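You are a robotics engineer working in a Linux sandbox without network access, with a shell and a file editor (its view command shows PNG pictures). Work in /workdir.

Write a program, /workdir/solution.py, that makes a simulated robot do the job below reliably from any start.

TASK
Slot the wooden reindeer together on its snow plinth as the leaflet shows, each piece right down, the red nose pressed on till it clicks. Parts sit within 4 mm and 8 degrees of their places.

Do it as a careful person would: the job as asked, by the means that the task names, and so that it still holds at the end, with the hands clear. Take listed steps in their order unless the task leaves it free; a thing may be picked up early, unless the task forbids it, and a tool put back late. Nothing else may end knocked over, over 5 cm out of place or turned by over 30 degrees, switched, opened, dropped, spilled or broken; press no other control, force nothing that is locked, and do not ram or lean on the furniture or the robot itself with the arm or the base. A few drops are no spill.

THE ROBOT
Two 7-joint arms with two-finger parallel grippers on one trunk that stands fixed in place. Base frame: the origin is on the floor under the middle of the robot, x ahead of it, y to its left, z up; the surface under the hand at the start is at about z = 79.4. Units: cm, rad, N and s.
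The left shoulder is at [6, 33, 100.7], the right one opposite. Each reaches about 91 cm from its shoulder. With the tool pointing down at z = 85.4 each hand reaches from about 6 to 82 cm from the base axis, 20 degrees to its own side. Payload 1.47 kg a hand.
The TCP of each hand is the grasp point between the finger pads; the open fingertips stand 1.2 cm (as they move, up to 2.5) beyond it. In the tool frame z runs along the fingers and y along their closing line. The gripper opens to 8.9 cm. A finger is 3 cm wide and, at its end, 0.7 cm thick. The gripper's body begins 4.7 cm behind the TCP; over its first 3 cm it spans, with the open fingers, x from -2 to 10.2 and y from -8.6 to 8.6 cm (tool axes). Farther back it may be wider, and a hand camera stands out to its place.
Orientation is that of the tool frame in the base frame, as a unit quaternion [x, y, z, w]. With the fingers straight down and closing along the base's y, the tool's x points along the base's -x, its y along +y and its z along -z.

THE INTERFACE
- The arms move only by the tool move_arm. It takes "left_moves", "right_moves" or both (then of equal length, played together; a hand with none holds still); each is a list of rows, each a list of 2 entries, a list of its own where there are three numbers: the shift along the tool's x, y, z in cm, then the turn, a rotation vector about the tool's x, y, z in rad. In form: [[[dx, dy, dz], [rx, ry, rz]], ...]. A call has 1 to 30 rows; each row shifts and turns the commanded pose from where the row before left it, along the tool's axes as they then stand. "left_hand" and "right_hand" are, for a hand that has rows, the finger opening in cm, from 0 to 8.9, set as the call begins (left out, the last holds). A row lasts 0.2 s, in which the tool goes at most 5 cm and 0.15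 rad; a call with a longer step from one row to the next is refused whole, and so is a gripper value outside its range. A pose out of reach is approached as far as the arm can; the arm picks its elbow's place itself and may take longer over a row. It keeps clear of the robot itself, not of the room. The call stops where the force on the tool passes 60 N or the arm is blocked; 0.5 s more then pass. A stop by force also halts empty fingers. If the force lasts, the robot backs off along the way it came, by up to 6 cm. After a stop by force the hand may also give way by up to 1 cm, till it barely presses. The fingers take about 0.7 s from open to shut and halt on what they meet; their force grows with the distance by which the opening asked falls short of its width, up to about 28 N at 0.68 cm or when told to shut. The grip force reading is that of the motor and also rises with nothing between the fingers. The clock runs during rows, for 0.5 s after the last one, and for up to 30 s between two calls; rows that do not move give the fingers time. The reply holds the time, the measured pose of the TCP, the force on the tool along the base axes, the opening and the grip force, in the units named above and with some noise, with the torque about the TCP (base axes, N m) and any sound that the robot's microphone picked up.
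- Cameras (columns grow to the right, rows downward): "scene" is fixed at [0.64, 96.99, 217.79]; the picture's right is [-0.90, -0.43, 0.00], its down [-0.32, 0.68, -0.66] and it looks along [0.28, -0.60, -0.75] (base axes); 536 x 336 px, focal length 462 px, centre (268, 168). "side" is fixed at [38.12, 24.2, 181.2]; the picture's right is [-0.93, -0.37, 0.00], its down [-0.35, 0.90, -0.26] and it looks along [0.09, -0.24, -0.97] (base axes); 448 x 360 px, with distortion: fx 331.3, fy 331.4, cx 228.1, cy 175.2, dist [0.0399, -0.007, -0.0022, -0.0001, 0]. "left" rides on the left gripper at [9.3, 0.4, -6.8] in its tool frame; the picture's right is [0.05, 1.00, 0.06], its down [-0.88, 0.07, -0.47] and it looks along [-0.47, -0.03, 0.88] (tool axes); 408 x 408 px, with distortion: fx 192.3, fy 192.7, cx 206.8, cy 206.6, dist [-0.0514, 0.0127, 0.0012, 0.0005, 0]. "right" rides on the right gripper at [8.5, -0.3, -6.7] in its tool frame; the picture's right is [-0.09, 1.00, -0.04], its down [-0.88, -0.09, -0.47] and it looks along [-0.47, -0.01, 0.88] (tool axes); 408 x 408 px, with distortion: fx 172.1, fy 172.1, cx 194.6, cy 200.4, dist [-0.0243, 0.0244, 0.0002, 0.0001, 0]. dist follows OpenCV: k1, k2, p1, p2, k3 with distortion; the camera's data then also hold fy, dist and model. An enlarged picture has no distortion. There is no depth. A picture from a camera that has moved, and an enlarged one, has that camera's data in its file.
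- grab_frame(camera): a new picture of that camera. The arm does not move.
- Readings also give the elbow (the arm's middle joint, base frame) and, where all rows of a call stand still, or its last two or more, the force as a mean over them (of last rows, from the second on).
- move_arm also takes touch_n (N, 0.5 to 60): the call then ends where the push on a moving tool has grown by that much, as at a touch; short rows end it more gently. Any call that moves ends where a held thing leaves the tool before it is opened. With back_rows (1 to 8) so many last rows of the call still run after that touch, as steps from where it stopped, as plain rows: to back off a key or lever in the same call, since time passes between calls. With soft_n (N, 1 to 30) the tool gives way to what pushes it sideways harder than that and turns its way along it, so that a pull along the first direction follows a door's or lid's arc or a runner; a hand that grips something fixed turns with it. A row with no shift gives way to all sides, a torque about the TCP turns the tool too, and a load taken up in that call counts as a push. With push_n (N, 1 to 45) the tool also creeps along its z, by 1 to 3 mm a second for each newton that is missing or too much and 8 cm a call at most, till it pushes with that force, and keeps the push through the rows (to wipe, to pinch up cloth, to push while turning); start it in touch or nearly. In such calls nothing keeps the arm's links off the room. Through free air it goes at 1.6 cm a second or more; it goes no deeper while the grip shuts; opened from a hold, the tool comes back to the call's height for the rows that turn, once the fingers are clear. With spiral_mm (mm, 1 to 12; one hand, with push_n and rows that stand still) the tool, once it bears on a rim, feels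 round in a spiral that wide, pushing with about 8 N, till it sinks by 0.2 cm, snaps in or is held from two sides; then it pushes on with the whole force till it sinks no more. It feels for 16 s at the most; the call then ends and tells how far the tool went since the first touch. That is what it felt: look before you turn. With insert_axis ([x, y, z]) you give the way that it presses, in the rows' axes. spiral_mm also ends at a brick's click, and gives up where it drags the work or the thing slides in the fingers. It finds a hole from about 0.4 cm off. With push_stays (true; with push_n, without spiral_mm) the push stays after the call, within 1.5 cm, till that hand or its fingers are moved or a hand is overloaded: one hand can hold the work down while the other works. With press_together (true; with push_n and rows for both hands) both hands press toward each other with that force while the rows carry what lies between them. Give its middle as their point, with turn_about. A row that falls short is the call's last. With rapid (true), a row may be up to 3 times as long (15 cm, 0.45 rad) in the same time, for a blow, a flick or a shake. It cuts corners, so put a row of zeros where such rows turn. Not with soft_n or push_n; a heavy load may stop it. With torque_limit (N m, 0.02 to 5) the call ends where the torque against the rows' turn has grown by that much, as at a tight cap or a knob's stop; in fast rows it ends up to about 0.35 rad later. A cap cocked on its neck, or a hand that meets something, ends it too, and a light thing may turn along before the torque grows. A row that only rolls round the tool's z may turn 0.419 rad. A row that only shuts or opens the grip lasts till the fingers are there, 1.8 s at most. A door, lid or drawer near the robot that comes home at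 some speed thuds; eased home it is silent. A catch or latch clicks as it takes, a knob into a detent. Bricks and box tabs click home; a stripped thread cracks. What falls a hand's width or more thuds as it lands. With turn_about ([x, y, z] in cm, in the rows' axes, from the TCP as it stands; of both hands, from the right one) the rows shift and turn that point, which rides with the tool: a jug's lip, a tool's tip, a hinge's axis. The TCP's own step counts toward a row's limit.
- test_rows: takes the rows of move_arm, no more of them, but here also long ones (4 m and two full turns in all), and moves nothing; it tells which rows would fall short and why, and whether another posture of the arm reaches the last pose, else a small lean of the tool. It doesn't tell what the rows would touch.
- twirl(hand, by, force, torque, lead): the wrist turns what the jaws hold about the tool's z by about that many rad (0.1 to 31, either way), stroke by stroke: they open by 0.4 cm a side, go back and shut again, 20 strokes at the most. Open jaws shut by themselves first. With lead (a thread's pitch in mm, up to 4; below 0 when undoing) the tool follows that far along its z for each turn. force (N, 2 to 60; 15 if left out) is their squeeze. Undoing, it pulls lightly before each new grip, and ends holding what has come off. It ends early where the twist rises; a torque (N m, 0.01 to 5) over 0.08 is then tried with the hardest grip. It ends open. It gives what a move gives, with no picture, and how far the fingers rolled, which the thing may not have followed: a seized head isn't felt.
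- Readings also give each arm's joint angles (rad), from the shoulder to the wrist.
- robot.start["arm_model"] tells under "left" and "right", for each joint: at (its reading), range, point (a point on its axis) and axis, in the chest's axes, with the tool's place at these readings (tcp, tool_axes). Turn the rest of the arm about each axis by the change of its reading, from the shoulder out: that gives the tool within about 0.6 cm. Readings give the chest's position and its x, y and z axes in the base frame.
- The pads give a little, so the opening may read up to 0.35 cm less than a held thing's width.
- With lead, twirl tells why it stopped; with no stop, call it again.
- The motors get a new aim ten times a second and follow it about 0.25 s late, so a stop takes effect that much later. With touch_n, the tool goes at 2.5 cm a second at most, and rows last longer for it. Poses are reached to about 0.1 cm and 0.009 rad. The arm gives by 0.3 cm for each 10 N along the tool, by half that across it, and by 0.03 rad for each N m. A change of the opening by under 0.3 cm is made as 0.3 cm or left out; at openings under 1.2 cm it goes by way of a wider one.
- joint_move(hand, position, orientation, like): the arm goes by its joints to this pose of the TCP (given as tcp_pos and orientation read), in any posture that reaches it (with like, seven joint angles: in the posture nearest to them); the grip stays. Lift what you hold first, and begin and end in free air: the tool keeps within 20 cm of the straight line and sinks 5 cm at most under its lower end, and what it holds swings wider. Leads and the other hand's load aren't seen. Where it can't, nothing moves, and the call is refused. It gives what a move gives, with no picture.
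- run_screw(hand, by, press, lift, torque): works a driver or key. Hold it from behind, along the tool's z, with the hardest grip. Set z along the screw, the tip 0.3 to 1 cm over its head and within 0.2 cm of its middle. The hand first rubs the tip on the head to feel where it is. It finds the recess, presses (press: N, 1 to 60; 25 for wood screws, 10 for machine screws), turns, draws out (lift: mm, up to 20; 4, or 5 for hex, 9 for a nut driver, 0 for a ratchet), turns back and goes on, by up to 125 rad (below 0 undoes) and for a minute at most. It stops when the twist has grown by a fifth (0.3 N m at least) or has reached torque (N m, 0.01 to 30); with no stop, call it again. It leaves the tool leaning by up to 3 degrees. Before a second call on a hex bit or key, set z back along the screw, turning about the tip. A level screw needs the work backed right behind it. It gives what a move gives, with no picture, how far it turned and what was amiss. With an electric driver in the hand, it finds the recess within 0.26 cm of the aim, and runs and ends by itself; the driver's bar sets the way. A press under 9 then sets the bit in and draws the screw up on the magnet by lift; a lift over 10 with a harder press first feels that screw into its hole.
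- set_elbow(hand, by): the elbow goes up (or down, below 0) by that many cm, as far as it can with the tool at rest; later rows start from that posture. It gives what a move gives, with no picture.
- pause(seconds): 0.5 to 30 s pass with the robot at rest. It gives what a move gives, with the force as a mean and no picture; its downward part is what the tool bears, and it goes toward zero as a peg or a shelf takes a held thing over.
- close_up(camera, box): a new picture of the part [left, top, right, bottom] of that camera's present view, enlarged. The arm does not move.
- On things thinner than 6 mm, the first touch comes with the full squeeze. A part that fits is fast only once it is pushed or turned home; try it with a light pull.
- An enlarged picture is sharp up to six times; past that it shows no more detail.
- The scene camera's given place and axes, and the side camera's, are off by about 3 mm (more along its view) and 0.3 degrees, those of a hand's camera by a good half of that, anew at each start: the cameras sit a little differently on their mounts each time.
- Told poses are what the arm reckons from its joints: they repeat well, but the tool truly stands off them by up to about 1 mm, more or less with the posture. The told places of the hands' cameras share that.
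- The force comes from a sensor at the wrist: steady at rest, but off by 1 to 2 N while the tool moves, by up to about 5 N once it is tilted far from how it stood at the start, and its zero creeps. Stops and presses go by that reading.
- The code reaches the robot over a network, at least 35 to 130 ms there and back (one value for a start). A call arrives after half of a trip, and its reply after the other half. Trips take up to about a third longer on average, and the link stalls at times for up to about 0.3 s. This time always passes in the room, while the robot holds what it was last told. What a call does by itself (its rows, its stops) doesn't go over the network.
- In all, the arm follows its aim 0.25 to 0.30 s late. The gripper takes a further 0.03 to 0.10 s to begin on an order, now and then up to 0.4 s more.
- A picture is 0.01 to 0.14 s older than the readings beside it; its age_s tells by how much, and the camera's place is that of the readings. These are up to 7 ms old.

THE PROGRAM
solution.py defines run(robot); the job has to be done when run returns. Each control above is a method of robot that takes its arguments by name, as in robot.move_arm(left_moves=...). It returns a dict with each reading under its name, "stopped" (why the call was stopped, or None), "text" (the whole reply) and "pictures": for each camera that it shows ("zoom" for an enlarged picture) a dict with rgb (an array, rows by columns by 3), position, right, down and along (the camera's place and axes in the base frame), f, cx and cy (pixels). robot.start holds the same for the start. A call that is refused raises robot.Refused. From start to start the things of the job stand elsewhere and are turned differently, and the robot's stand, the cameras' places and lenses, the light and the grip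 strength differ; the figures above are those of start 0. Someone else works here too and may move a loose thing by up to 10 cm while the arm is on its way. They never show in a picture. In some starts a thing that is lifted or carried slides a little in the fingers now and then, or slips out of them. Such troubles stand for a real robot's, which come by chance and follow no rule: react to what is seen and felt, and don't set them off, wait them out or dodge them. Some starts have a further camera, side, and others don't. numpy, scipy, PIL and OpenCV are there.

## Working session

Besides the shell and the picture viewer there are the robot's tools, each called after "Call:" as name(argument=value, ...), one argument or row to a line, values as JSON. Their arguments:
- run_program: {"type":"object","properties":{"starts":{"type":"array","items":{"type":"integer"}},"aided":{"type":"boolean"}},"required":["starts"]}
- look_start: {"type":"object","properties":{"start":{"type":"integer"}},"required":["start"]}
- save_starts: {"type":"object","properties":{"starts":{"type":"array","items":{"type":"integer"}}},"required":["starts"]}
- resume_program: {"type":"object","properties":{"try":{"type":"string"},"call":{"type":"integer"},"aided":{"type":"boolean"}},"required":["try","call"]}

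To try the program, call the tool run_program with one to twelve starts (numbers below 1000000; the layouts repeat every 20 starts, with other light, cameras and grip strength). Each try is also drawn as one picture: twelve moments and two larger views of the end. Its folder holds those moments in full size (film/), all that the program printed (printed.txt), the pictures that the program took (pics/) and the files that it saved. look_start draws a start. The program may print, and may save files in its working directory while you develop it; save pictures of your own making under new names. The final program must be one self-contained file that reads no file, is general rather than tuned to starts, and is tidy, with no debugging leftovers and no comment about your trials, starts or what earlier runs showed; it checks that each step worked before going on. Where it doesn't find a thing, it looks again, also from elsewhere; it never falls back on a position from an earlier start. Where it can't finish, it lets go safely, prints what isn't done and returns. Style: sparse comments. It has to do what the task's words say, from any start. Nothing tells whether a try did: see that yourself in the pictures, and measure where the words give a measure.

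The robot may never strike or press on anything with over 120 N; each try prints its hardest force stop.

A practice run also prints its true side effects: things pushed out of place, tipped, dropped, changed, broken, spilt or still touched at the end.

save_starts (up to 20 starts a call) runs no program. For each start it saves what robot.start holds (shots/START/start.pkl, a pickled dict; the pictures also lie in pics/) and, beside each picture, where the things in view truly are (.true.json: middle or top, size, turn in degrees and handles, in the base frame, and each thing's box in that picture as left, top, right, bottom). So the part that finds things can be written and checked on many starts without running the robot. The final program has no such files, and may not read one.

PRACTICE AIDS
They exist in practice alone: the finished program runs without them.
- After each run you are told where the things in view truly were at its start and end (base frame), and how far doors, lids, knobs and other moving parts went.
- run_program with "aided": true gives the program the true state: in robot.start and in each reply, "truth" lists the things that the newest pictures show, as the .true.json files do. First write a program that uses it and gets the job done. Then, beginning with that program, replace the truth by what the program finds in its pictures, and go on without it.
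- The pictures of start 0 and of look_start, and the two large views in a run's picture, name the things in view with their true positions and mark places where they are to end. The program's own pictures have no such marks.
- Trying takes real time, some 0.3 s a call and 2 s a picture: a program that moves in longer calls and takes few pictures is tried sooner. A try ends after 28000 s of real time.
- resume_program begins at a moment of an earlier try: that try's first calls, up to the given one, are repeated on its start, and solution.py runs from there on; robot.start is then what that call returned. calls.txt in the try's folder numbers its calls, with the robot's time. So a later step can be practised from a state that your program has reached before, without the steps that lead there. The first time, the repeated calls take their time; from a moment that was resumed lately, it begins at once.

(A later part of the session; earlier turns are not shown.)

View /workdir/v/a.png

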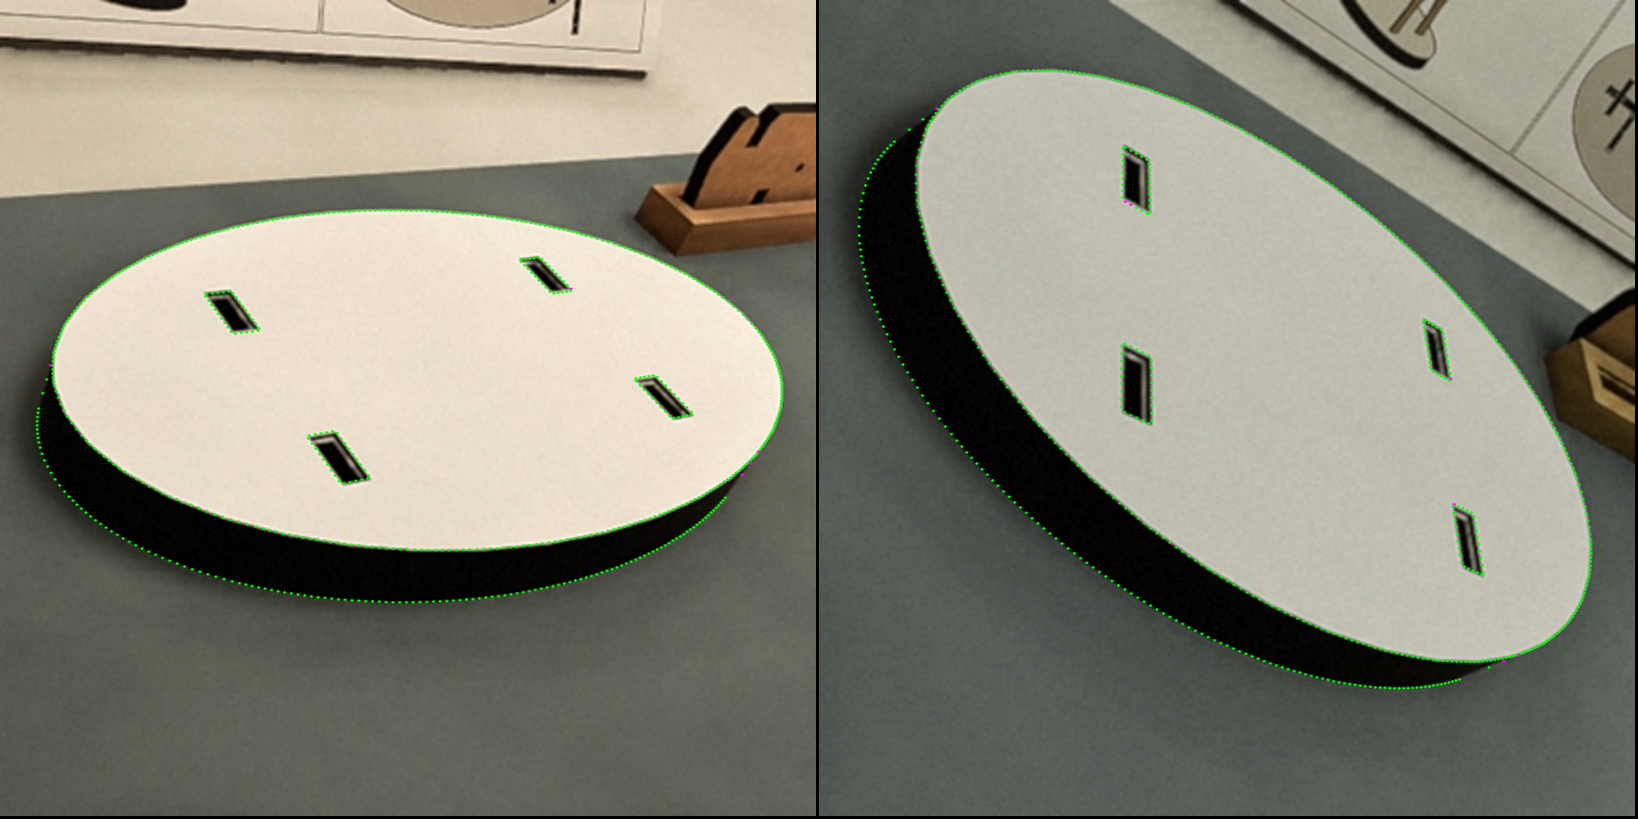

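```bash
cd /workdir && ls -la . src runs | head -100 && cat mk.sh && cat src/a_head.py src/c_pic.py src/b_arm.py
```

```text
.:
total 108
drwxr-xr-x  8 agent agent  4096 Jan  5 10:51 .
drwxr-xr-x 22 root  root   4096 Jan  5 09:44 ..
-rw-r--r--  1 agent agent  3882 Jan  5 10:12 base.py
-rw-r--r--  1 agent agent   653 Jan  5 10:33 dev.py
-rw-r--r--  1 agent agent   848 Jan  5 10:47 ex.py
-rw-r--r--  1 agent agent  2086 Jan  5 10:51 lib.py
-rwxr-xr-x  1 agent agent   109 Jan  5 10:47 mk.sh
-rw-r--r--  1 agent agent   602 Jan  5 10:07 mont.py
drwxr-xr-x  2 agent agent  4096 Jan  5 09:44 pics
-rw-r--r--  1 agent agent  1845 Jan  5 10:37 rect.py
drwxr-xr-x 14 agent agent  4096 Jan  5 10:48 runs
drwxr-xr-x 42 agent agent  4096 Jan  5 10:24 shots
-rw-r--r--  1 agent agent 30111 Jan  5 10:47 solution.py
drwxr-xr-x  2 agent agent  4096 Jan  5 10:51 src
drwxr-xr-x  3 agent agent  4096 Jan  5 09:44 start0
-rw-r--r--  1 agent agent  1007 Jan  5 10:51 t1.py
-rw-r--r--  1 agent agent   456 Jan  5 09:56 tab.py
-rw-r--r--  1 agent agent   841 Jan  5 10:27 tk.py
-rw-r--r--  1 agent agent   369 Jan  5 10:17 util.py
drwxr-xr-x  2 agent agent  4096 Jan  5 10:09 v

runs:
total 56
drwxr-xr-x 14 agent agent 4096 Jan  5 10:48 .
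drwxr-xr-x  8 agent agent 4096 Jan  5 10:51 ..
drwxr-xr-x  4 agent agent 4096 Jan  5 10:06 002_start0
drwxr-xr-x  4 agent agent 4096 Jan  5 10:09 003_start0
drwxr-xr-x  4 agent agent 4096 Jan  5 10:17 004_start0
drwxr-xr-x  4 agent agent 4096 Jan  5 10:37 006_start20
drwxr-xr-x  4 agent agent 4096 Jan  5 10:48 007_start1
drwxr-xr-x  4 agent agent 4096 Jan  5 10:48 007_start12
drwxr-xr-x  4 agent agent 4096 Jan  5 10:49 007_start14
drwxr-xr-x  4 agent agent 4096 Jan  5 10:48 007_start17
drwxr-xr-x  4 agent agent 4096 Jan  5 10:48 007_start3
drwxr-xr-x  4 agent agent 4096 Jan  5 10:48 007_start5
drwxr-xr-x  4 agent agent 4096 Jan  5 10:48 007_start6
drwxr-xr-x  4 agent agent 4096 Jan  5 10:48 007_start9

src:
total 68
drwxr-xr-x 2 agent agent 4096 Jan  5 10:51 .
drwxr-xr-x 8 agent agent 4096 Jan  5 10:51 ..
-rw-r--r-- 1 agent agent 1346 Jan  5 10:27 a_head.py
-rw-r--r-- 1 agent agent 6798 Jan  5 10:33 b_arm.py
-rw-r--r-- 1 agent agent 1862 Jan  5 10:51 c_pic.py
-rw-r--r-- 1 agent agent 2610 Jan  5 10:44 d_shapes.py
-rw-r--r-- 1 agent agent 8232 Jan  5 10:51 e_model.py
-rw-r--r-- 1 agent agent 2296 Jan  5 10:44 f_plinth.py
-rw-r--r-- 1 agent agent 7612 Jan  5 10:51 g_fit.py
-rw-r--r-- 1 agent agent 4645 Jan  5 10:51 h_search.py
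-rw-r--r-- 1 agent agent 5790 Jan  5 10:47 m_bench.py
#!/bin/bash
cd /workdir; cat src/a_head.py src/c_pic.py src/b_arm.py $(ls src/[d-z]_*.py) "$@" > solution.py
"""Slots the wooden reindeer together on its plinth, in the leaflet's order."""
import cv2
import numpy as np
from scipy.ndimage import gaussian_filter1d
from scipy.spatial.transform import Rotation

UP = np.array([0.0, 0.0, 1.0])
STILL = [[0.0, 0.0, 0.0], [0.0, 0.0, 0.0]]


class Trouble(Exception):
    """A step could not be done."""


# ---------------------------------------------------------------- poses

def unit(v):
    v = np.asarray(v, float)
    return v / np.maximum(np.linalg.norm(v, axis=-1, keepdims=True), 1e-12)


def rot(vector):
    return cv2.Rodrigues(np.asarray(vector, float))[0]


def rotvec(R):
    return Rotation.from_matrix(R[:3, :3]).as_rotvec()


def pose(p=(0, 0, 0), R=None):
    T = np.eye(4)
    T[:3, 3] = p
    if R is not None:
        T[:3, :3] = R
    return T


def inverse(T):
    return pose(-T[:3, :3].T @ T[:3, 3], T[:3, :3].T)


def apply(T, points):
    return np.asarray(points, float) @ T[:3, :3].T + T[:3, 3]


def shifted(T, by):
    return pose(T[:3, 3] + by, T[:3, :3])


def apart(A, B):
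    return np.linalg.norm(A[:3, 3] - B[:3, 3]), np.linalg.norm(rotvec(inverse(A) @ B))


def pointing(z, x_hint):
    z = unit(z)
    x = unit(x_hint - z * (x_hint @ z))
    return np.column_stack([x, np.cross(z, x), z])


def heading(angle):
    return np.array([np.cos(angle), np.sin(angle), 0.0])


# ---------------------------------------------------------------- pictures

def camera_pose(data):
    return pose(data['position'], pointing(np.array(data['along']), np.array(data['right'])))


class Picture:
    """An undistorted picture and where it was taken from."""

    def __init__(self, data, arm=None):
        self.f, self.centre = data['f'], np.array([data['cx'], data['cy']]) - 0.5
        self.rgb = np.ascontiguousarray(data['rgb'], np.uint8)
        if data.get('dist') is not None:
            K = np.array([[self.f, 0, self.centre[0]], [0, self.f, self.centre[1]], [0, 0, 1]])
            lens = K.copy()
            lens[1, 1] = data.get('fy', self.f)
            self.rgb = cv2.undistort(self.rgb, lens, np.array(data['dist'], float), None, K)
        self.size = np.array(self.rgb.shape[1::-1])
        self.smooth = cv2.GaussianBlur(self.rgb.astype(np.float32), (0, 0), 0.6)
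        self.told, self.offset = camera_pose(data), np.zeros(3)
        self.arm = arm
        self.hands = [(a.T.copy(), a.width) for a in (arm, arm.other)] if arm else []

    @property
    def T(self):
        return shifted(self.told @ self.arm.correction if self.arm else self.told, self.offset)

    def project(self, points):
        T = self.T
        seen = (points - T[:3, 3]) @ T[:3, :3]
        return seen[..., :2] / np.maximum(seen[..., 2:], 0.5) * self.f + self.centre

    def rays(self, pixels):
        pixels = (np.asarray(pixels, float) - self.centre) / self.f
        return np.concatenate([pixels, np.ones_like(pixels[..., :1])], -1) @ self.T[:3, :3].T

    def on_level(self, pixels, z):
        rays, eye = self.rays(pixels), self.T[:3, 3]
        return eye + rays * (z - eye[2]) / np.minimum(rays[..., 2:], -1e-3)

    def inside(self, pixels, border=0):
        return ((pixels >= border) & (pixels <= self.size - 1 - border)).all(-1)


# ---------------------------------------------------------------- arms

class Chain:
    """Kinematics of one arm, used to choose postures."""

    def __init__(self, start, side):
        model = start['arm_model'][side]
        self.chest = pose(start['chest position'], np.array(start['chest axes']).T)
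        self.at, self.range = np.array(model['at']), np.array(model['range'])
        self.points, self.axes = np.array(model['point']), unit(model['axis'])
        axes = np.array(model['tool_axes'])
        self.tool = pose(model['tcp'], pointing(axes[2], axes[0]))
        self.out = 1 if side == 'left' else -1
        self.shoulder = apply(self.chest, self.points[0])

    def forward(self, q):
        T, points, axes = self.chest, [], []
        for point, axis, angle in zip(self.points, self.axes, q - self.at):
            points.append(apply(T, point))
            axes.append(T[:3, :3] @ axis)
            R = rot(axis * angle)
            T = T @ pose(point - R @ point, R)
        return T @ self.tool, np.array(points), np.array(axes)

    def solve(self, goal, q, swing):
        """Joint angles near q that reach goal with the elbow swung outward by about `swing`."""
        for _ in range(40):
            T, points, axes = self.forward(q)
            error = np.r_[(goal[:3, 3] - T[:3, 3]) / 30, rotvec(goal @ inverse(T)),
                          0.3 * (-self.out * np.sin(swing) - axes[3, 2])]
            if np.abs(error).max() < 5e-4:
                return q
            J = np.zeros((7, 7))
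            J[:3], J[3:6] = np.cross(axes, T[:3, 3] - points).T / 30, axes.T
            J[6, :3] = 0.3 * np.cross(axes[:3], axes[3])[:, 2]
            step = J.T @ np.linalg.solve(J @ J.T + 2e-4 * np.eye(7), error)
            q = q + step * min(1.0, 0.4 / np.abs(step).max())
        return None

    def posture(self, goal):
        """The most comfortable posture for goal and its cost, or (None, inf)."""
        wrist = goal[:3, 3] - 25 * goal[:3, 2] - self.shoulder
        inward = -self.out * np.arctan2(wrist[1], wrist[0])
        best = (None, np.inf)
        if np.linalg.norm(wrist) > 73:
            return best
        for swing in (0.45, 0.8):
            q = np.array([inward - 0.9, 0.6, 1.0, 1.8, -0.5, 1.4, 0.0])
            turn = rotvec(inverse(self.forward(q)[0]) @ goal)[2]
            q[6] = -self.out * turn
            q = self.solve(goal, q, swing)
            if q is None:
                continue
            q[6] = (q[6] + 4.0) % (2 * np.pi) - 4.0
            margin = np.minimum(q - self.range[:, 0], self.range[:, 1] - q)
            margin[3] = min(margin[3], q[3] - 0.6)
            if margin.min() < 0.06:
                continue
            cost = 0.3 * swing + 4 * (np.clip(0.5 - margin, 0, None) ** 2).sum()
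            if cost < best[1]:
                best = (q, cost)
            if cost < 0.3 * swing + 0.1:
                break
        return best


class Arm:
    def __init__(self, robot, side):
        self.robot, self.side = robot, side
        self.chain = Chain(robot.start, side)
        self.out = self.chain.out
        self.other = None
        self.read(robot.start)
        self.lens = robot.start['pictures'][side]
        self.mount = inverse(self.T) @ camera_pose(self.lens)
        self.mounts_seen = 1
        self.correction = np.eye(4)

    def read(self, reply):
        key = self.side + '_'
        self.T = pose(reply[key + 'tcp_pos'], Rotation.from_quat(reply[key + 'orientation']).as_matrix())
        self.force = np.array(reply[key + 'force'], float)
        self.torque = np.array(reply[key + 'wrist_torque'], float)
        self.width = reply[key + 'gripper_width']
        self.q = np.array(reply[key + 'joint angles'], float)

    def call(self, control, **arguments):
        reply = getattr(self.robot, control)(**arguments)
        self.read(reply)
        self.other.read(reply)
        return reply

    def rows_to(self, goals, step, turn):
        rows, T = [], self.T
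        for goal in goals:
            way, twist = goal[:3, 3] - T[:3, 3], rotvec(inverse(T) @ goal)
            n = max(1, int(np.ceil(max(np.linalg.norm(way) / step, np.linalg.norm(twist) / turn))))
            for i in range(n):
                R = T[:3, :3] @ rot(twist * i / n)
                rows.append([(R.T @ way / n).tolist(), (twist / n).tolist()])
            T = goal
        return rows

    def play(self, rows, opening=None, **options):
        if opening is not None:
            options[self.side + '_hand'] = float(opening)
        for i in range(0, len(rows), 30):
            reply = self.call('move_arm', **{self.side + '_moves': rows[i:i + 30]}, **options)
            if reply['stopped']:
                break
        return reply

    def move(self, *goals, step=4.0, turn=0.13, rest=0, **options):
        return self.play(self.rows_to(goals, step, turn) + [STILL] * rest, **options)

    def grip(self, opening):
        return self.play([STILL] * 2, opening)

    def reaches(self, *goals):
        reply = self.robot.test_rows(**{self.side + '_moves': self.rows_to(goals, 100, 3.2)})
        return 'short' not in reply['text']

    def jump(self, goal):
        """Goes to goal by the joints, in a comfortable posture. Tells whether it got there."""
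        q = self.chain.posture(goal)[0]
        if q is None:
            return False
        try:
            self.call('joint_move', hand=self.side, position=goal[:3, 3].tolist(), like=q.tolist(),
                      orientation=Rotation.from_matrix(goal[:3, :3]).as_quat().tolist())
        except self.robot.Refused as e:
            print('DBG refused', e)
            return False
        return apart(self.T, goal)[0] < 1.0

    @property
    def eye(self):
        return self.T @ self.mount @ self.correction

    def look(self, points=None, margin=0.0):
        """A picture from this hand's camera, enlarged to the given points."""
        if points is None:
            data = self.robot.grab_frame(camera=self.side)['pictures'][self.side]
        else:
            seen = apply(inverse(self.eye), points)
            depth = np.maximum(seen[:, 2:], 1.0)
            pixels = seen[:, :2] / depth * self.lens['f'] + [self.lens['cx'], self.lens['cy']]
            size = np.array(self.lens['rgb'].shape[1::-1])
            low, high = np.clip(pixels.min(0), 0, size), np.clip(pixels.max(0), 0, size)
            half = (high - low).max() / 2 + margin * self.lens['f'] / depth.mean()
            half = np.clip(half, size.min() / 12, size.min() / 2 - 2)
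            middle = np.clip((low + high) / 2, half, size - half)
            box = [int(round(v)) for v in (*(middle - half), *(middle + half))]
            data = self.robot.close_up(camera=self.side, box=box)['pictures']['zoom']
        return Picture(data, self)
```

```bash
cd /workdir && cat src/d_shapes.py src/e_model.py src/f_plinth.py
```

```text
# ---------------------------------------------------------------- the kit
# Outlines in cm at nominal size, anticlockwise; the kit's true stretch is measured in the run.

THICK, PLINTH_HIGH, NOSE_RADIUS, NOSE_FLAT = 0.6, 1.8, 1.0, 0.8
LEG_X, HOLE_Y = 5.2, 2.5
PEG = np.array([13.3, 0.0, 10.35])
PEG_HIGH = 0.9

HALF_OUTLINES = {
    'legs': [(0, 7.6), (0.8, 7.3), (1.5, 6.0), (1.85, 4.2), (1.85, 0.25), (2.0, 0), (3.05, 0), (3.2, 0.25),
             (3.2, 1.7), (2.9, 4.2), (3.1, 8.0), (2.7, 10.3), (1.6, 11.8), (0.52, 11.8), (0.32, 11.5), (0.32, 9.8)],
    'rib': [(0.32, 2.8), (0.32, 0.3), (0.52, 0), (1.6, 0), (2.25, 1.1), (2.4, 2.6), (2.25, 4.0), (1.6, 5.2),
            (0.75, 5.78)],
    'saddle': [(0.32, 2.8), (0.32, 0.3), (0.52, 0), (2.05, 0), (2.65, 1.0), (2.8, 2.5), (2.7, 3.95),
               (2.0, 5.75), (0.85, 6.39)],
    'tail': [(0.32, 1.2), (0.32, 0.3), (0.52, 0), (1.2, 0), (1.39, 3.0), (1.0, 4.35), (0, 5.6)],
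    'ears': [(0.32, 1.2), (0.32, 0.3), (0.52, 0), (1.42, 0), (1.48, 1.25), (2.5, 1.45), (3.6, 2.35), (4.02, 3.4),
             (3.9, 3.55), (2.8, 3.38), (1.12, 2.42), (0.82, 2.68)],
    'antlers': [(0.32, 1.4), (0.32, 0.3), (0.52, 0), (1.5, 0), (1.5, 2.05), (1.25, 2.6), (2.3, 3.9), (3.05, 4.95),
                (5.0, 5.5), (6.03, 7.1), (5.95, 7.5), (5.5, 7.5), (4.55, 6.1), (3.72, 5.9), (4.0, 7.5),
                (5.25, 8.55), (5.3, 9.0), (4.9, 9.15), (4.22, 8.7), (4.25, 9.35), (3.85, 9.68), (3.4, 9.4),
                (3.12, 7.85), (2.5, 8.5), (2.1, 8.5), (1.98, 8.1), (2.9, 6.85), (2.8, 6.3), (1.88, 4.95),
                (1.45, 5.9), (1.5, 7.1), (1.2, 7.35), (0.87, 7.15), (0.8, 5.7), (1.33, 4.2), (0.5, 3.15)],
}
BODY_OUTLINE = [
    (-7.0, 0), (-5.72, 0), (-5.52, 0.3), (-5.52, 2.0), (-4.88, 2.0), (-4.88, 0.3), (-4.68, 0), (4.68, 0),
    (4.88, 0.3), (4.88, 2.0), (5.52, 2.0), (5.52, 0.3), (5.72, 0), (6.6, 0), (7.4, 0.45), (8.2, 2.4), (8.6, 5.4),
    (9.35, 7.75), (10.8, 8.25), (13.7, 8.6), (14.4, 9.4), (14.25, 10.3), (12.3, 10.35), (11.6, 10.8),
    (10.45, 11.65), (9.82, 11.7), (9.62, 11.4), (9.62, 10.4), (8.98, 10.4), (8.98, 11.4), (8.78, 11.7),
    (7.52, 11.7), (7.32, 11.4), (7.32, 10.4), (6.68, 10.4), (6.68, 11.4), (6.48, 11.7), (6.0, 11.6), (5.35, 7.5),
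    (4.35, 5.6), (3.1, 5.2), (2.92, 4.9), (2.92, 3.2), (2.28, 3.2), (2.28, 4.7), (2.08, 5.0), (0.52, 5.0),
    (0.32, 4.7), (0.32, 3.2), (-0.32, 3.2), (-0.32, 4.7), (-0.52, 5.0), (-2.08, 5.0), (-2.28, 4.7), (-2.28, 3.2),
    (-2.92, 3.2), (-2.92, 4.7), (-3.12, 5.0), (-6.68, 5.05), (-6.88, 4.7), (-6.88, 3.8), (-7.52, 3.8),
    (-7.52, 4.7), (-7.7, 5.0), (-8.15, 4.8), (-8.62, 3.1), (-8.2, 0.9)]

# The holders on the board: part, place in the plinth's axes, length.
HOLDERS = [('legs', -19, 5.5, 7.6), ('legs', -31, 5.5, 7.6), ('body', 22.5, 5.5, 17.4), ('rib', -19, -4, 5.9),
           ('rib', -31, -4, 5.9), ('saddle', -25, -13.5, 6.7), ('tail', 17, -14.5, 3.9),
           ('ears', 31, -14.5, 4.3), ('antlers', 25, -5, 4.3)]
HOLDER_WIDE, HOLDER_HIGH = 1.9, 1.2
BOARD = (-37.0, 39.0, -19.0, 10.0)
BOARD_THICK = 0.9


def mirrored(half):
    return list(half) + [(-x, z) for x, z in reversed(half) if x > 0]


def rectangle(x, y, length, width):
    return [(x + a * length / 2, y + b * width / 2) for a, b in ((-1, -1), (1, -1), (1, 1), (-1, 1))]


class Plate:
    """Outlines (the first one anticlockwise, holes clockwise) drawn out along a third axis."""

    CELL = 0.02
    dark_cut = 1

    def __init__(self, loops, thick=THICK, lying=False, spacing=0.16):
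        self.loops = [np.array(loop, float) for loop in loops]
        self.half = thick / 2
        self.frame = pose([0, 0, self.half]) if lying else pose(R=rot([np.pi / 2, 0, 0]))
        self.low = np.r_[self.loops[0].min(0), -self.half]
        self.high = np.r_[self.loops[0].max(0), self.half]
        points, tangents = [], []
        for loop in self.loops:
            for a, b in zip(loop, np.roll(loop, -1, 0)):
                n = max(1, int(round(np.linalg.norm(b - a) / spacing)))
                points.append(a + np.outer((np.arange(n) + 0.5) / n, b - a))
                tangents.append(np.tile(unit(b - a), (n, 1)))
        self.points, self.tangents = np.vstack(points), np.vstack(tangents)
        self.normals = self.tangents[:, ::-1] * [1, -1]
        self.origin = self.low[:2] - 0.1
        self.mask = np.zeros(np.ceil((self.high[:2] + 0.1 - self.origin) / self.CELL).astype(int)[::-1], np.uint8)
        cv2.fillPoly(self.mask, [np.round((v - self.origin) / self.CELL).astype(np.int32) for v in self.loops], 1)
        depth = cv2.distanceTransform(self.mask, cv2.DIST_L2, 3)[7::15, 7::15] * self.CELL
        cells = np.argwhere(depth > 0)
        self.area = (cells[:, ::-1] * 15 + 7) * self.CELL + self.origin
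        self.inner = self.area[depth[depth > 0] > 0.2]

    def covers(self, points):
        cell = ((points[..., :2] - self.origin) / self.CELL + 0.5).astype(int)
        rows, columns = self.mask.shape
        return self.mask[np.clip(cell[..., 1], 0, rows - 1), np.clip(cell[..., 0], 0, columns - 1)] > 0

    def hides(self, eye, points):
        """Which points the plate hides from the eye, all in the plate's axes."""
        way = unit(eye - points)
        near, far = box_span(points, way, self.low, self.high)
        near = np.maximum(near, 0.12)
        hit = far > near + 0.02
        steps = near[hit, None] + (far - near)[hit, None] * np.linspace(0.02, 0.98, 20)
        hit[hit] = self.covers(points[hit, None] + steps[..., None] * way[hit, None]).any(1)
        return hit

    def face_points(self, eye):
        flat = self.inner[::max(1, len(self.inner) // 150)]
        return np.c_[flat, np.full(len(flat), np.sign(eye[2]) * (self.half + 0.02))]

    def edges(self, eye):
        """Edge points facing the eye: place, tangent, outward way, whether the face (not the cut) lies inside."""
        cut = ((eye[:2] - self.points) * self.normals).sum(1) > 0
        found = []
        for sign in (-1, 1):
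            face = sign * eye[2] > self.half
            keep = cut | face
            zero = np.zeros(keep.sum())
            out = np.c_[self.normals[keep], zero] if face else np.c_[zero, zero, zero + sign]
            found.append((np.c_[self.points[keep], zero + sign * self.half], np.c_[self.tangents[keep], zero],
                          out, zero + face, np.c_[self.normals[keep], zero + sign]))
        loop = self.loops[0]
        before, after = unit(loop - np.roll(loop, 1, 0)), unit(np.roll(loop, -1, 0) - loop)
        shown = [((eye[:2] - loop) * t[:, ::-1] * [1, -1]).sum(1) > 0 for t in (before, after)]
        keep = (shown[0] != shown[1]) & (before[:, 0] * after[:, 1] > before[:, 1] * after[:, 0])
        zero = np.zeros(keep.sum())
        out = np.where(shown[0][:, None], before, -after)[keep]
        for level in (-0.5, 0.0, 0.5):
            found.append((np.c_[loop[keep], zero + level * self.half], np.c_[zero, zero, zero + 1],
                          np.c_[out, zero], zero, np.c_[unit(before - after)[keep], zero]))
        return [np.concatenate(column) for column in zip(*found)]


def box_span(points, way, low, high):
    way = np.where(np.abs(way) < 1e-9, 1e-9, way)
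    a, b = (low - points) / way, (high - points) / way
    return np.minimum(a, b).max(-1), np.maximum(a, b).min(-1)


def make_plates():
    plates = {name: Plate([mirrored(half)]) for name, half in HALF_OUTLINES.items()}
    plates['body'] = Plate([BODY_OUTLINE])
    angles = np.linspace(0, 2 * np.pi, 96, endpoint=False)
    holes = [rectangle(a * LEG_X, b * HOLE_Y, 0.8, 1.5)[::-1] for a in (-1, 1) for b in (-1, 1)]
    plates['plinth'] = Plate([np.c_[10.8 * np.cos(angles), 6 * np.sin(angles)]] + holes, PLINTH_HIGH, True)
    return plates


class Thing:
    """A plate at a pose. `stretch` (level, upright) is shared by the whole kit."""

    def __init__(self, kind, plate, stretch, T=None):
        self.kind, self.plate, self.stretch, self.T = kind, plate, stretch, T

    @property
    def scale(self):
        return self.stretch[[0, 0, 1]]

    @property
    def shaping(self):
        return np.diag(np.r_[self.scale, 1]) @ self.plate.frame

    @property
    def A(self):
        return self.T @ self.shaping

    def at(self, points):
        return apply(self.T, np.asarray(points, float) * self.scale)

    @property
    def middle(self):
        return apply(self.A, (self.plate.low + self.plate.high) / 2)

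    def outline(self):
        loop = self.plate.loops[0]
        return apply(self.A, np.vstack([np.c_[loop, np.full(len(loop), s * self.plate.half)] for s in (-1, 1)]))

    def cloud(self):
        flat = np.vstack([self.plate.points[::2], self.plate.inner[::5]])
        return apply(self.A, np.vstack([np.c_[flat, np.full(len(flat), s * self.plate.half)] for s in (-1, 1)]))

    def hides(self, eye, points):
        back = np.linalg.inv(self.A)
        return self.plate.hides(apply(back, eye), apply(back, points))


def fingertip(opening):
    """How far the fingertips stand beyond the TCP."""
    return np.interp(opening, [0, 2.5, 4.5, 6.5, 8.9], [2.5, 2.5, 2.35, 2.0, 1.2])


def hand_boxes(opening):
    """The hand as boxes (low corner, high corner) in the tool's axes."""
    w, tip = opening / 2, fingertip(opening)
    boxes = [((-2.4, -5.3, -8), (2.4, 5.3, -4.5)), ((-3.9, -5.5, -30), (3.9, 5.5, -8)),
             ((-5.0, -2.0, -11), (0, 2.0, -6.0)), ((3, -0.9, -12), (8, 0.9, -7.8)),
             ((7.2, -2.0, -10.8), (11.8, 2.0, -5.6))]
    finger = [(1.5, w, w + 0.7, 0, 4.0), (0.95, w, w + 1.25, 0.9, 4.0), (1.6, w, w + 1.7, 3.9, 7.5),
              (1.0, w, w + 2.9, 4.7, 7.5), (1.0, w, w + 4.1, 5.6, 8.0), (1.0, w, min(w + 5.4, 8.6), 6.5, 9.5)]
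    for half, inner, outer, start, end in finger:
        boxes += [((-half, inner, tip - end), (half, outer, tip - start)),
                  ((-half, -outer, tip - end), (half, -inner, tip - start))]
    return np.array(boxes)


def hand_hides(T, opening, eye, points):
    points = apply(inverse(T), points)
    way = apply(inverse(T), eye) - points
    length = np.linalg.norm(way, axis=1)
    boxes = hand_boxes(opening)[:, :, None]
    near, far = box_span(points, way / length[:, None], boxes[:, 0] - [0.15, 0.03, 0.15],
                         boxes[:, 1] + [0.15, 0.03, 0.15])
    return ((far > np.maximum(near, 0)) & (far < length - 3)).any(0)


def hand_clearance(T, opening, points):
    points = apply(inverse(T), points)
    points = points[(np.abs(points - [3, 0, -12]) < [11, 11, 17]).all(1)]
    if not len(points):
        return 2.0
    boxes = hand_boxes(opening)[:, :, None]
    gap = np.maximum(boxes[:, 0] - points, points - boxes[:, 1])
    return min(2.0, (np.linalg.norm(np.maximum(gap, 0), axis=2) + np.minimum(gap.max(2), 0)).min())


def hand_lowest(T, opening):
    boxes = hand_boxes(opening)
    return T[2, 3] + (boxes * T[2, :3]).min(1).sum(1).min()


# ---------------------------------------------------------------- finding the plinth

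def ovals(picture):
    """Bright blobs that are level ovals of the plinth's proportions: (ray per cm of drop, length per cm, yaw)."""
    grey = cv2.GaussianBlur(cv2.cvtColor(picture.rgb, cv2.COLOR_RGB2GRAY), (0, 0), 0.7)
    eye, found = picture.T[:3, 3], []
    for level in range(90, 250, 10):
        for contour in cv2.findContours((grey > level).astype(np.uint8), cv2.RETR_LIST, cv2.CHAIN_APPROX_NONE)[0]:
            if cv2.contourArea(contour, True) > -200:
                continue
            flat = picture.on_level(contour[:, 0], eye[2] - 100)[:, :2] - eye[:2]
            middle, (short, long), angle = cv2.fitEllipse(flat.astype(np.float32))
            if not 1.62 * short < long < 2.0 * short:
                continue
            yaw = np.radians(angle + 90)
            local = (flat - middle) @ rot(UP * yaw)[:2, :2] / [long / 2, short / 2]
            rough = np.std(np.linalg.norm(local, axis=1))
            if rough < 0.03:
                found.append((rough, np.r_[middle, -100] / 100, long / 100, yaw))
    kept = []
    for _, ray, length, yaw in sorted(found, key=lambda f: f[0]):
        if all(np.linalg.norm(ray - other[1]) > length / 3 for other in kept):
            kept.append((eye, ray, length, yaw))
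    return kept


def match_ovals(found):
    """The plinth's pose and level stretch from two views that agree, or None."""
    best = (np.inf, None)
    for i, a in enumerate(found):
        for b in found[:i]:
            if np.linalg.norm(np.cross(unit(a[1]), unit(b[1]))) < 0.15 or abs(np.sin(a[3] - b[3])) > 0.12:
                continue
            drops = np.linalg.lstsq(np.c_[a[1], -b[1]], b[0] - a[0], rcond=None)[0]
            tops = [v[0] + v[1] * drop for v, drop in zip((a, b), drops)]
            sizes = drops * [a[2], b[2]] / 21.6
            if np.linalg.norm(tops[0] - tops[1]) > 2.5 or sizes.min() < 0.75 or sizes.max() > 1.25 \
                    or np.ptp(sizes) > 0.1 or drops.sum() > best[0]:
                continue
            near = int(np.argmin(drops))
            yaw = (a, b)[near][3] % np.pi - np.pi
            best = (drops.sum(), (pose(tops[near] - UP * PLINTH_HIGH * sizes[near], rot(UP * yaw)), sizes[near]))
    return best[1]
```

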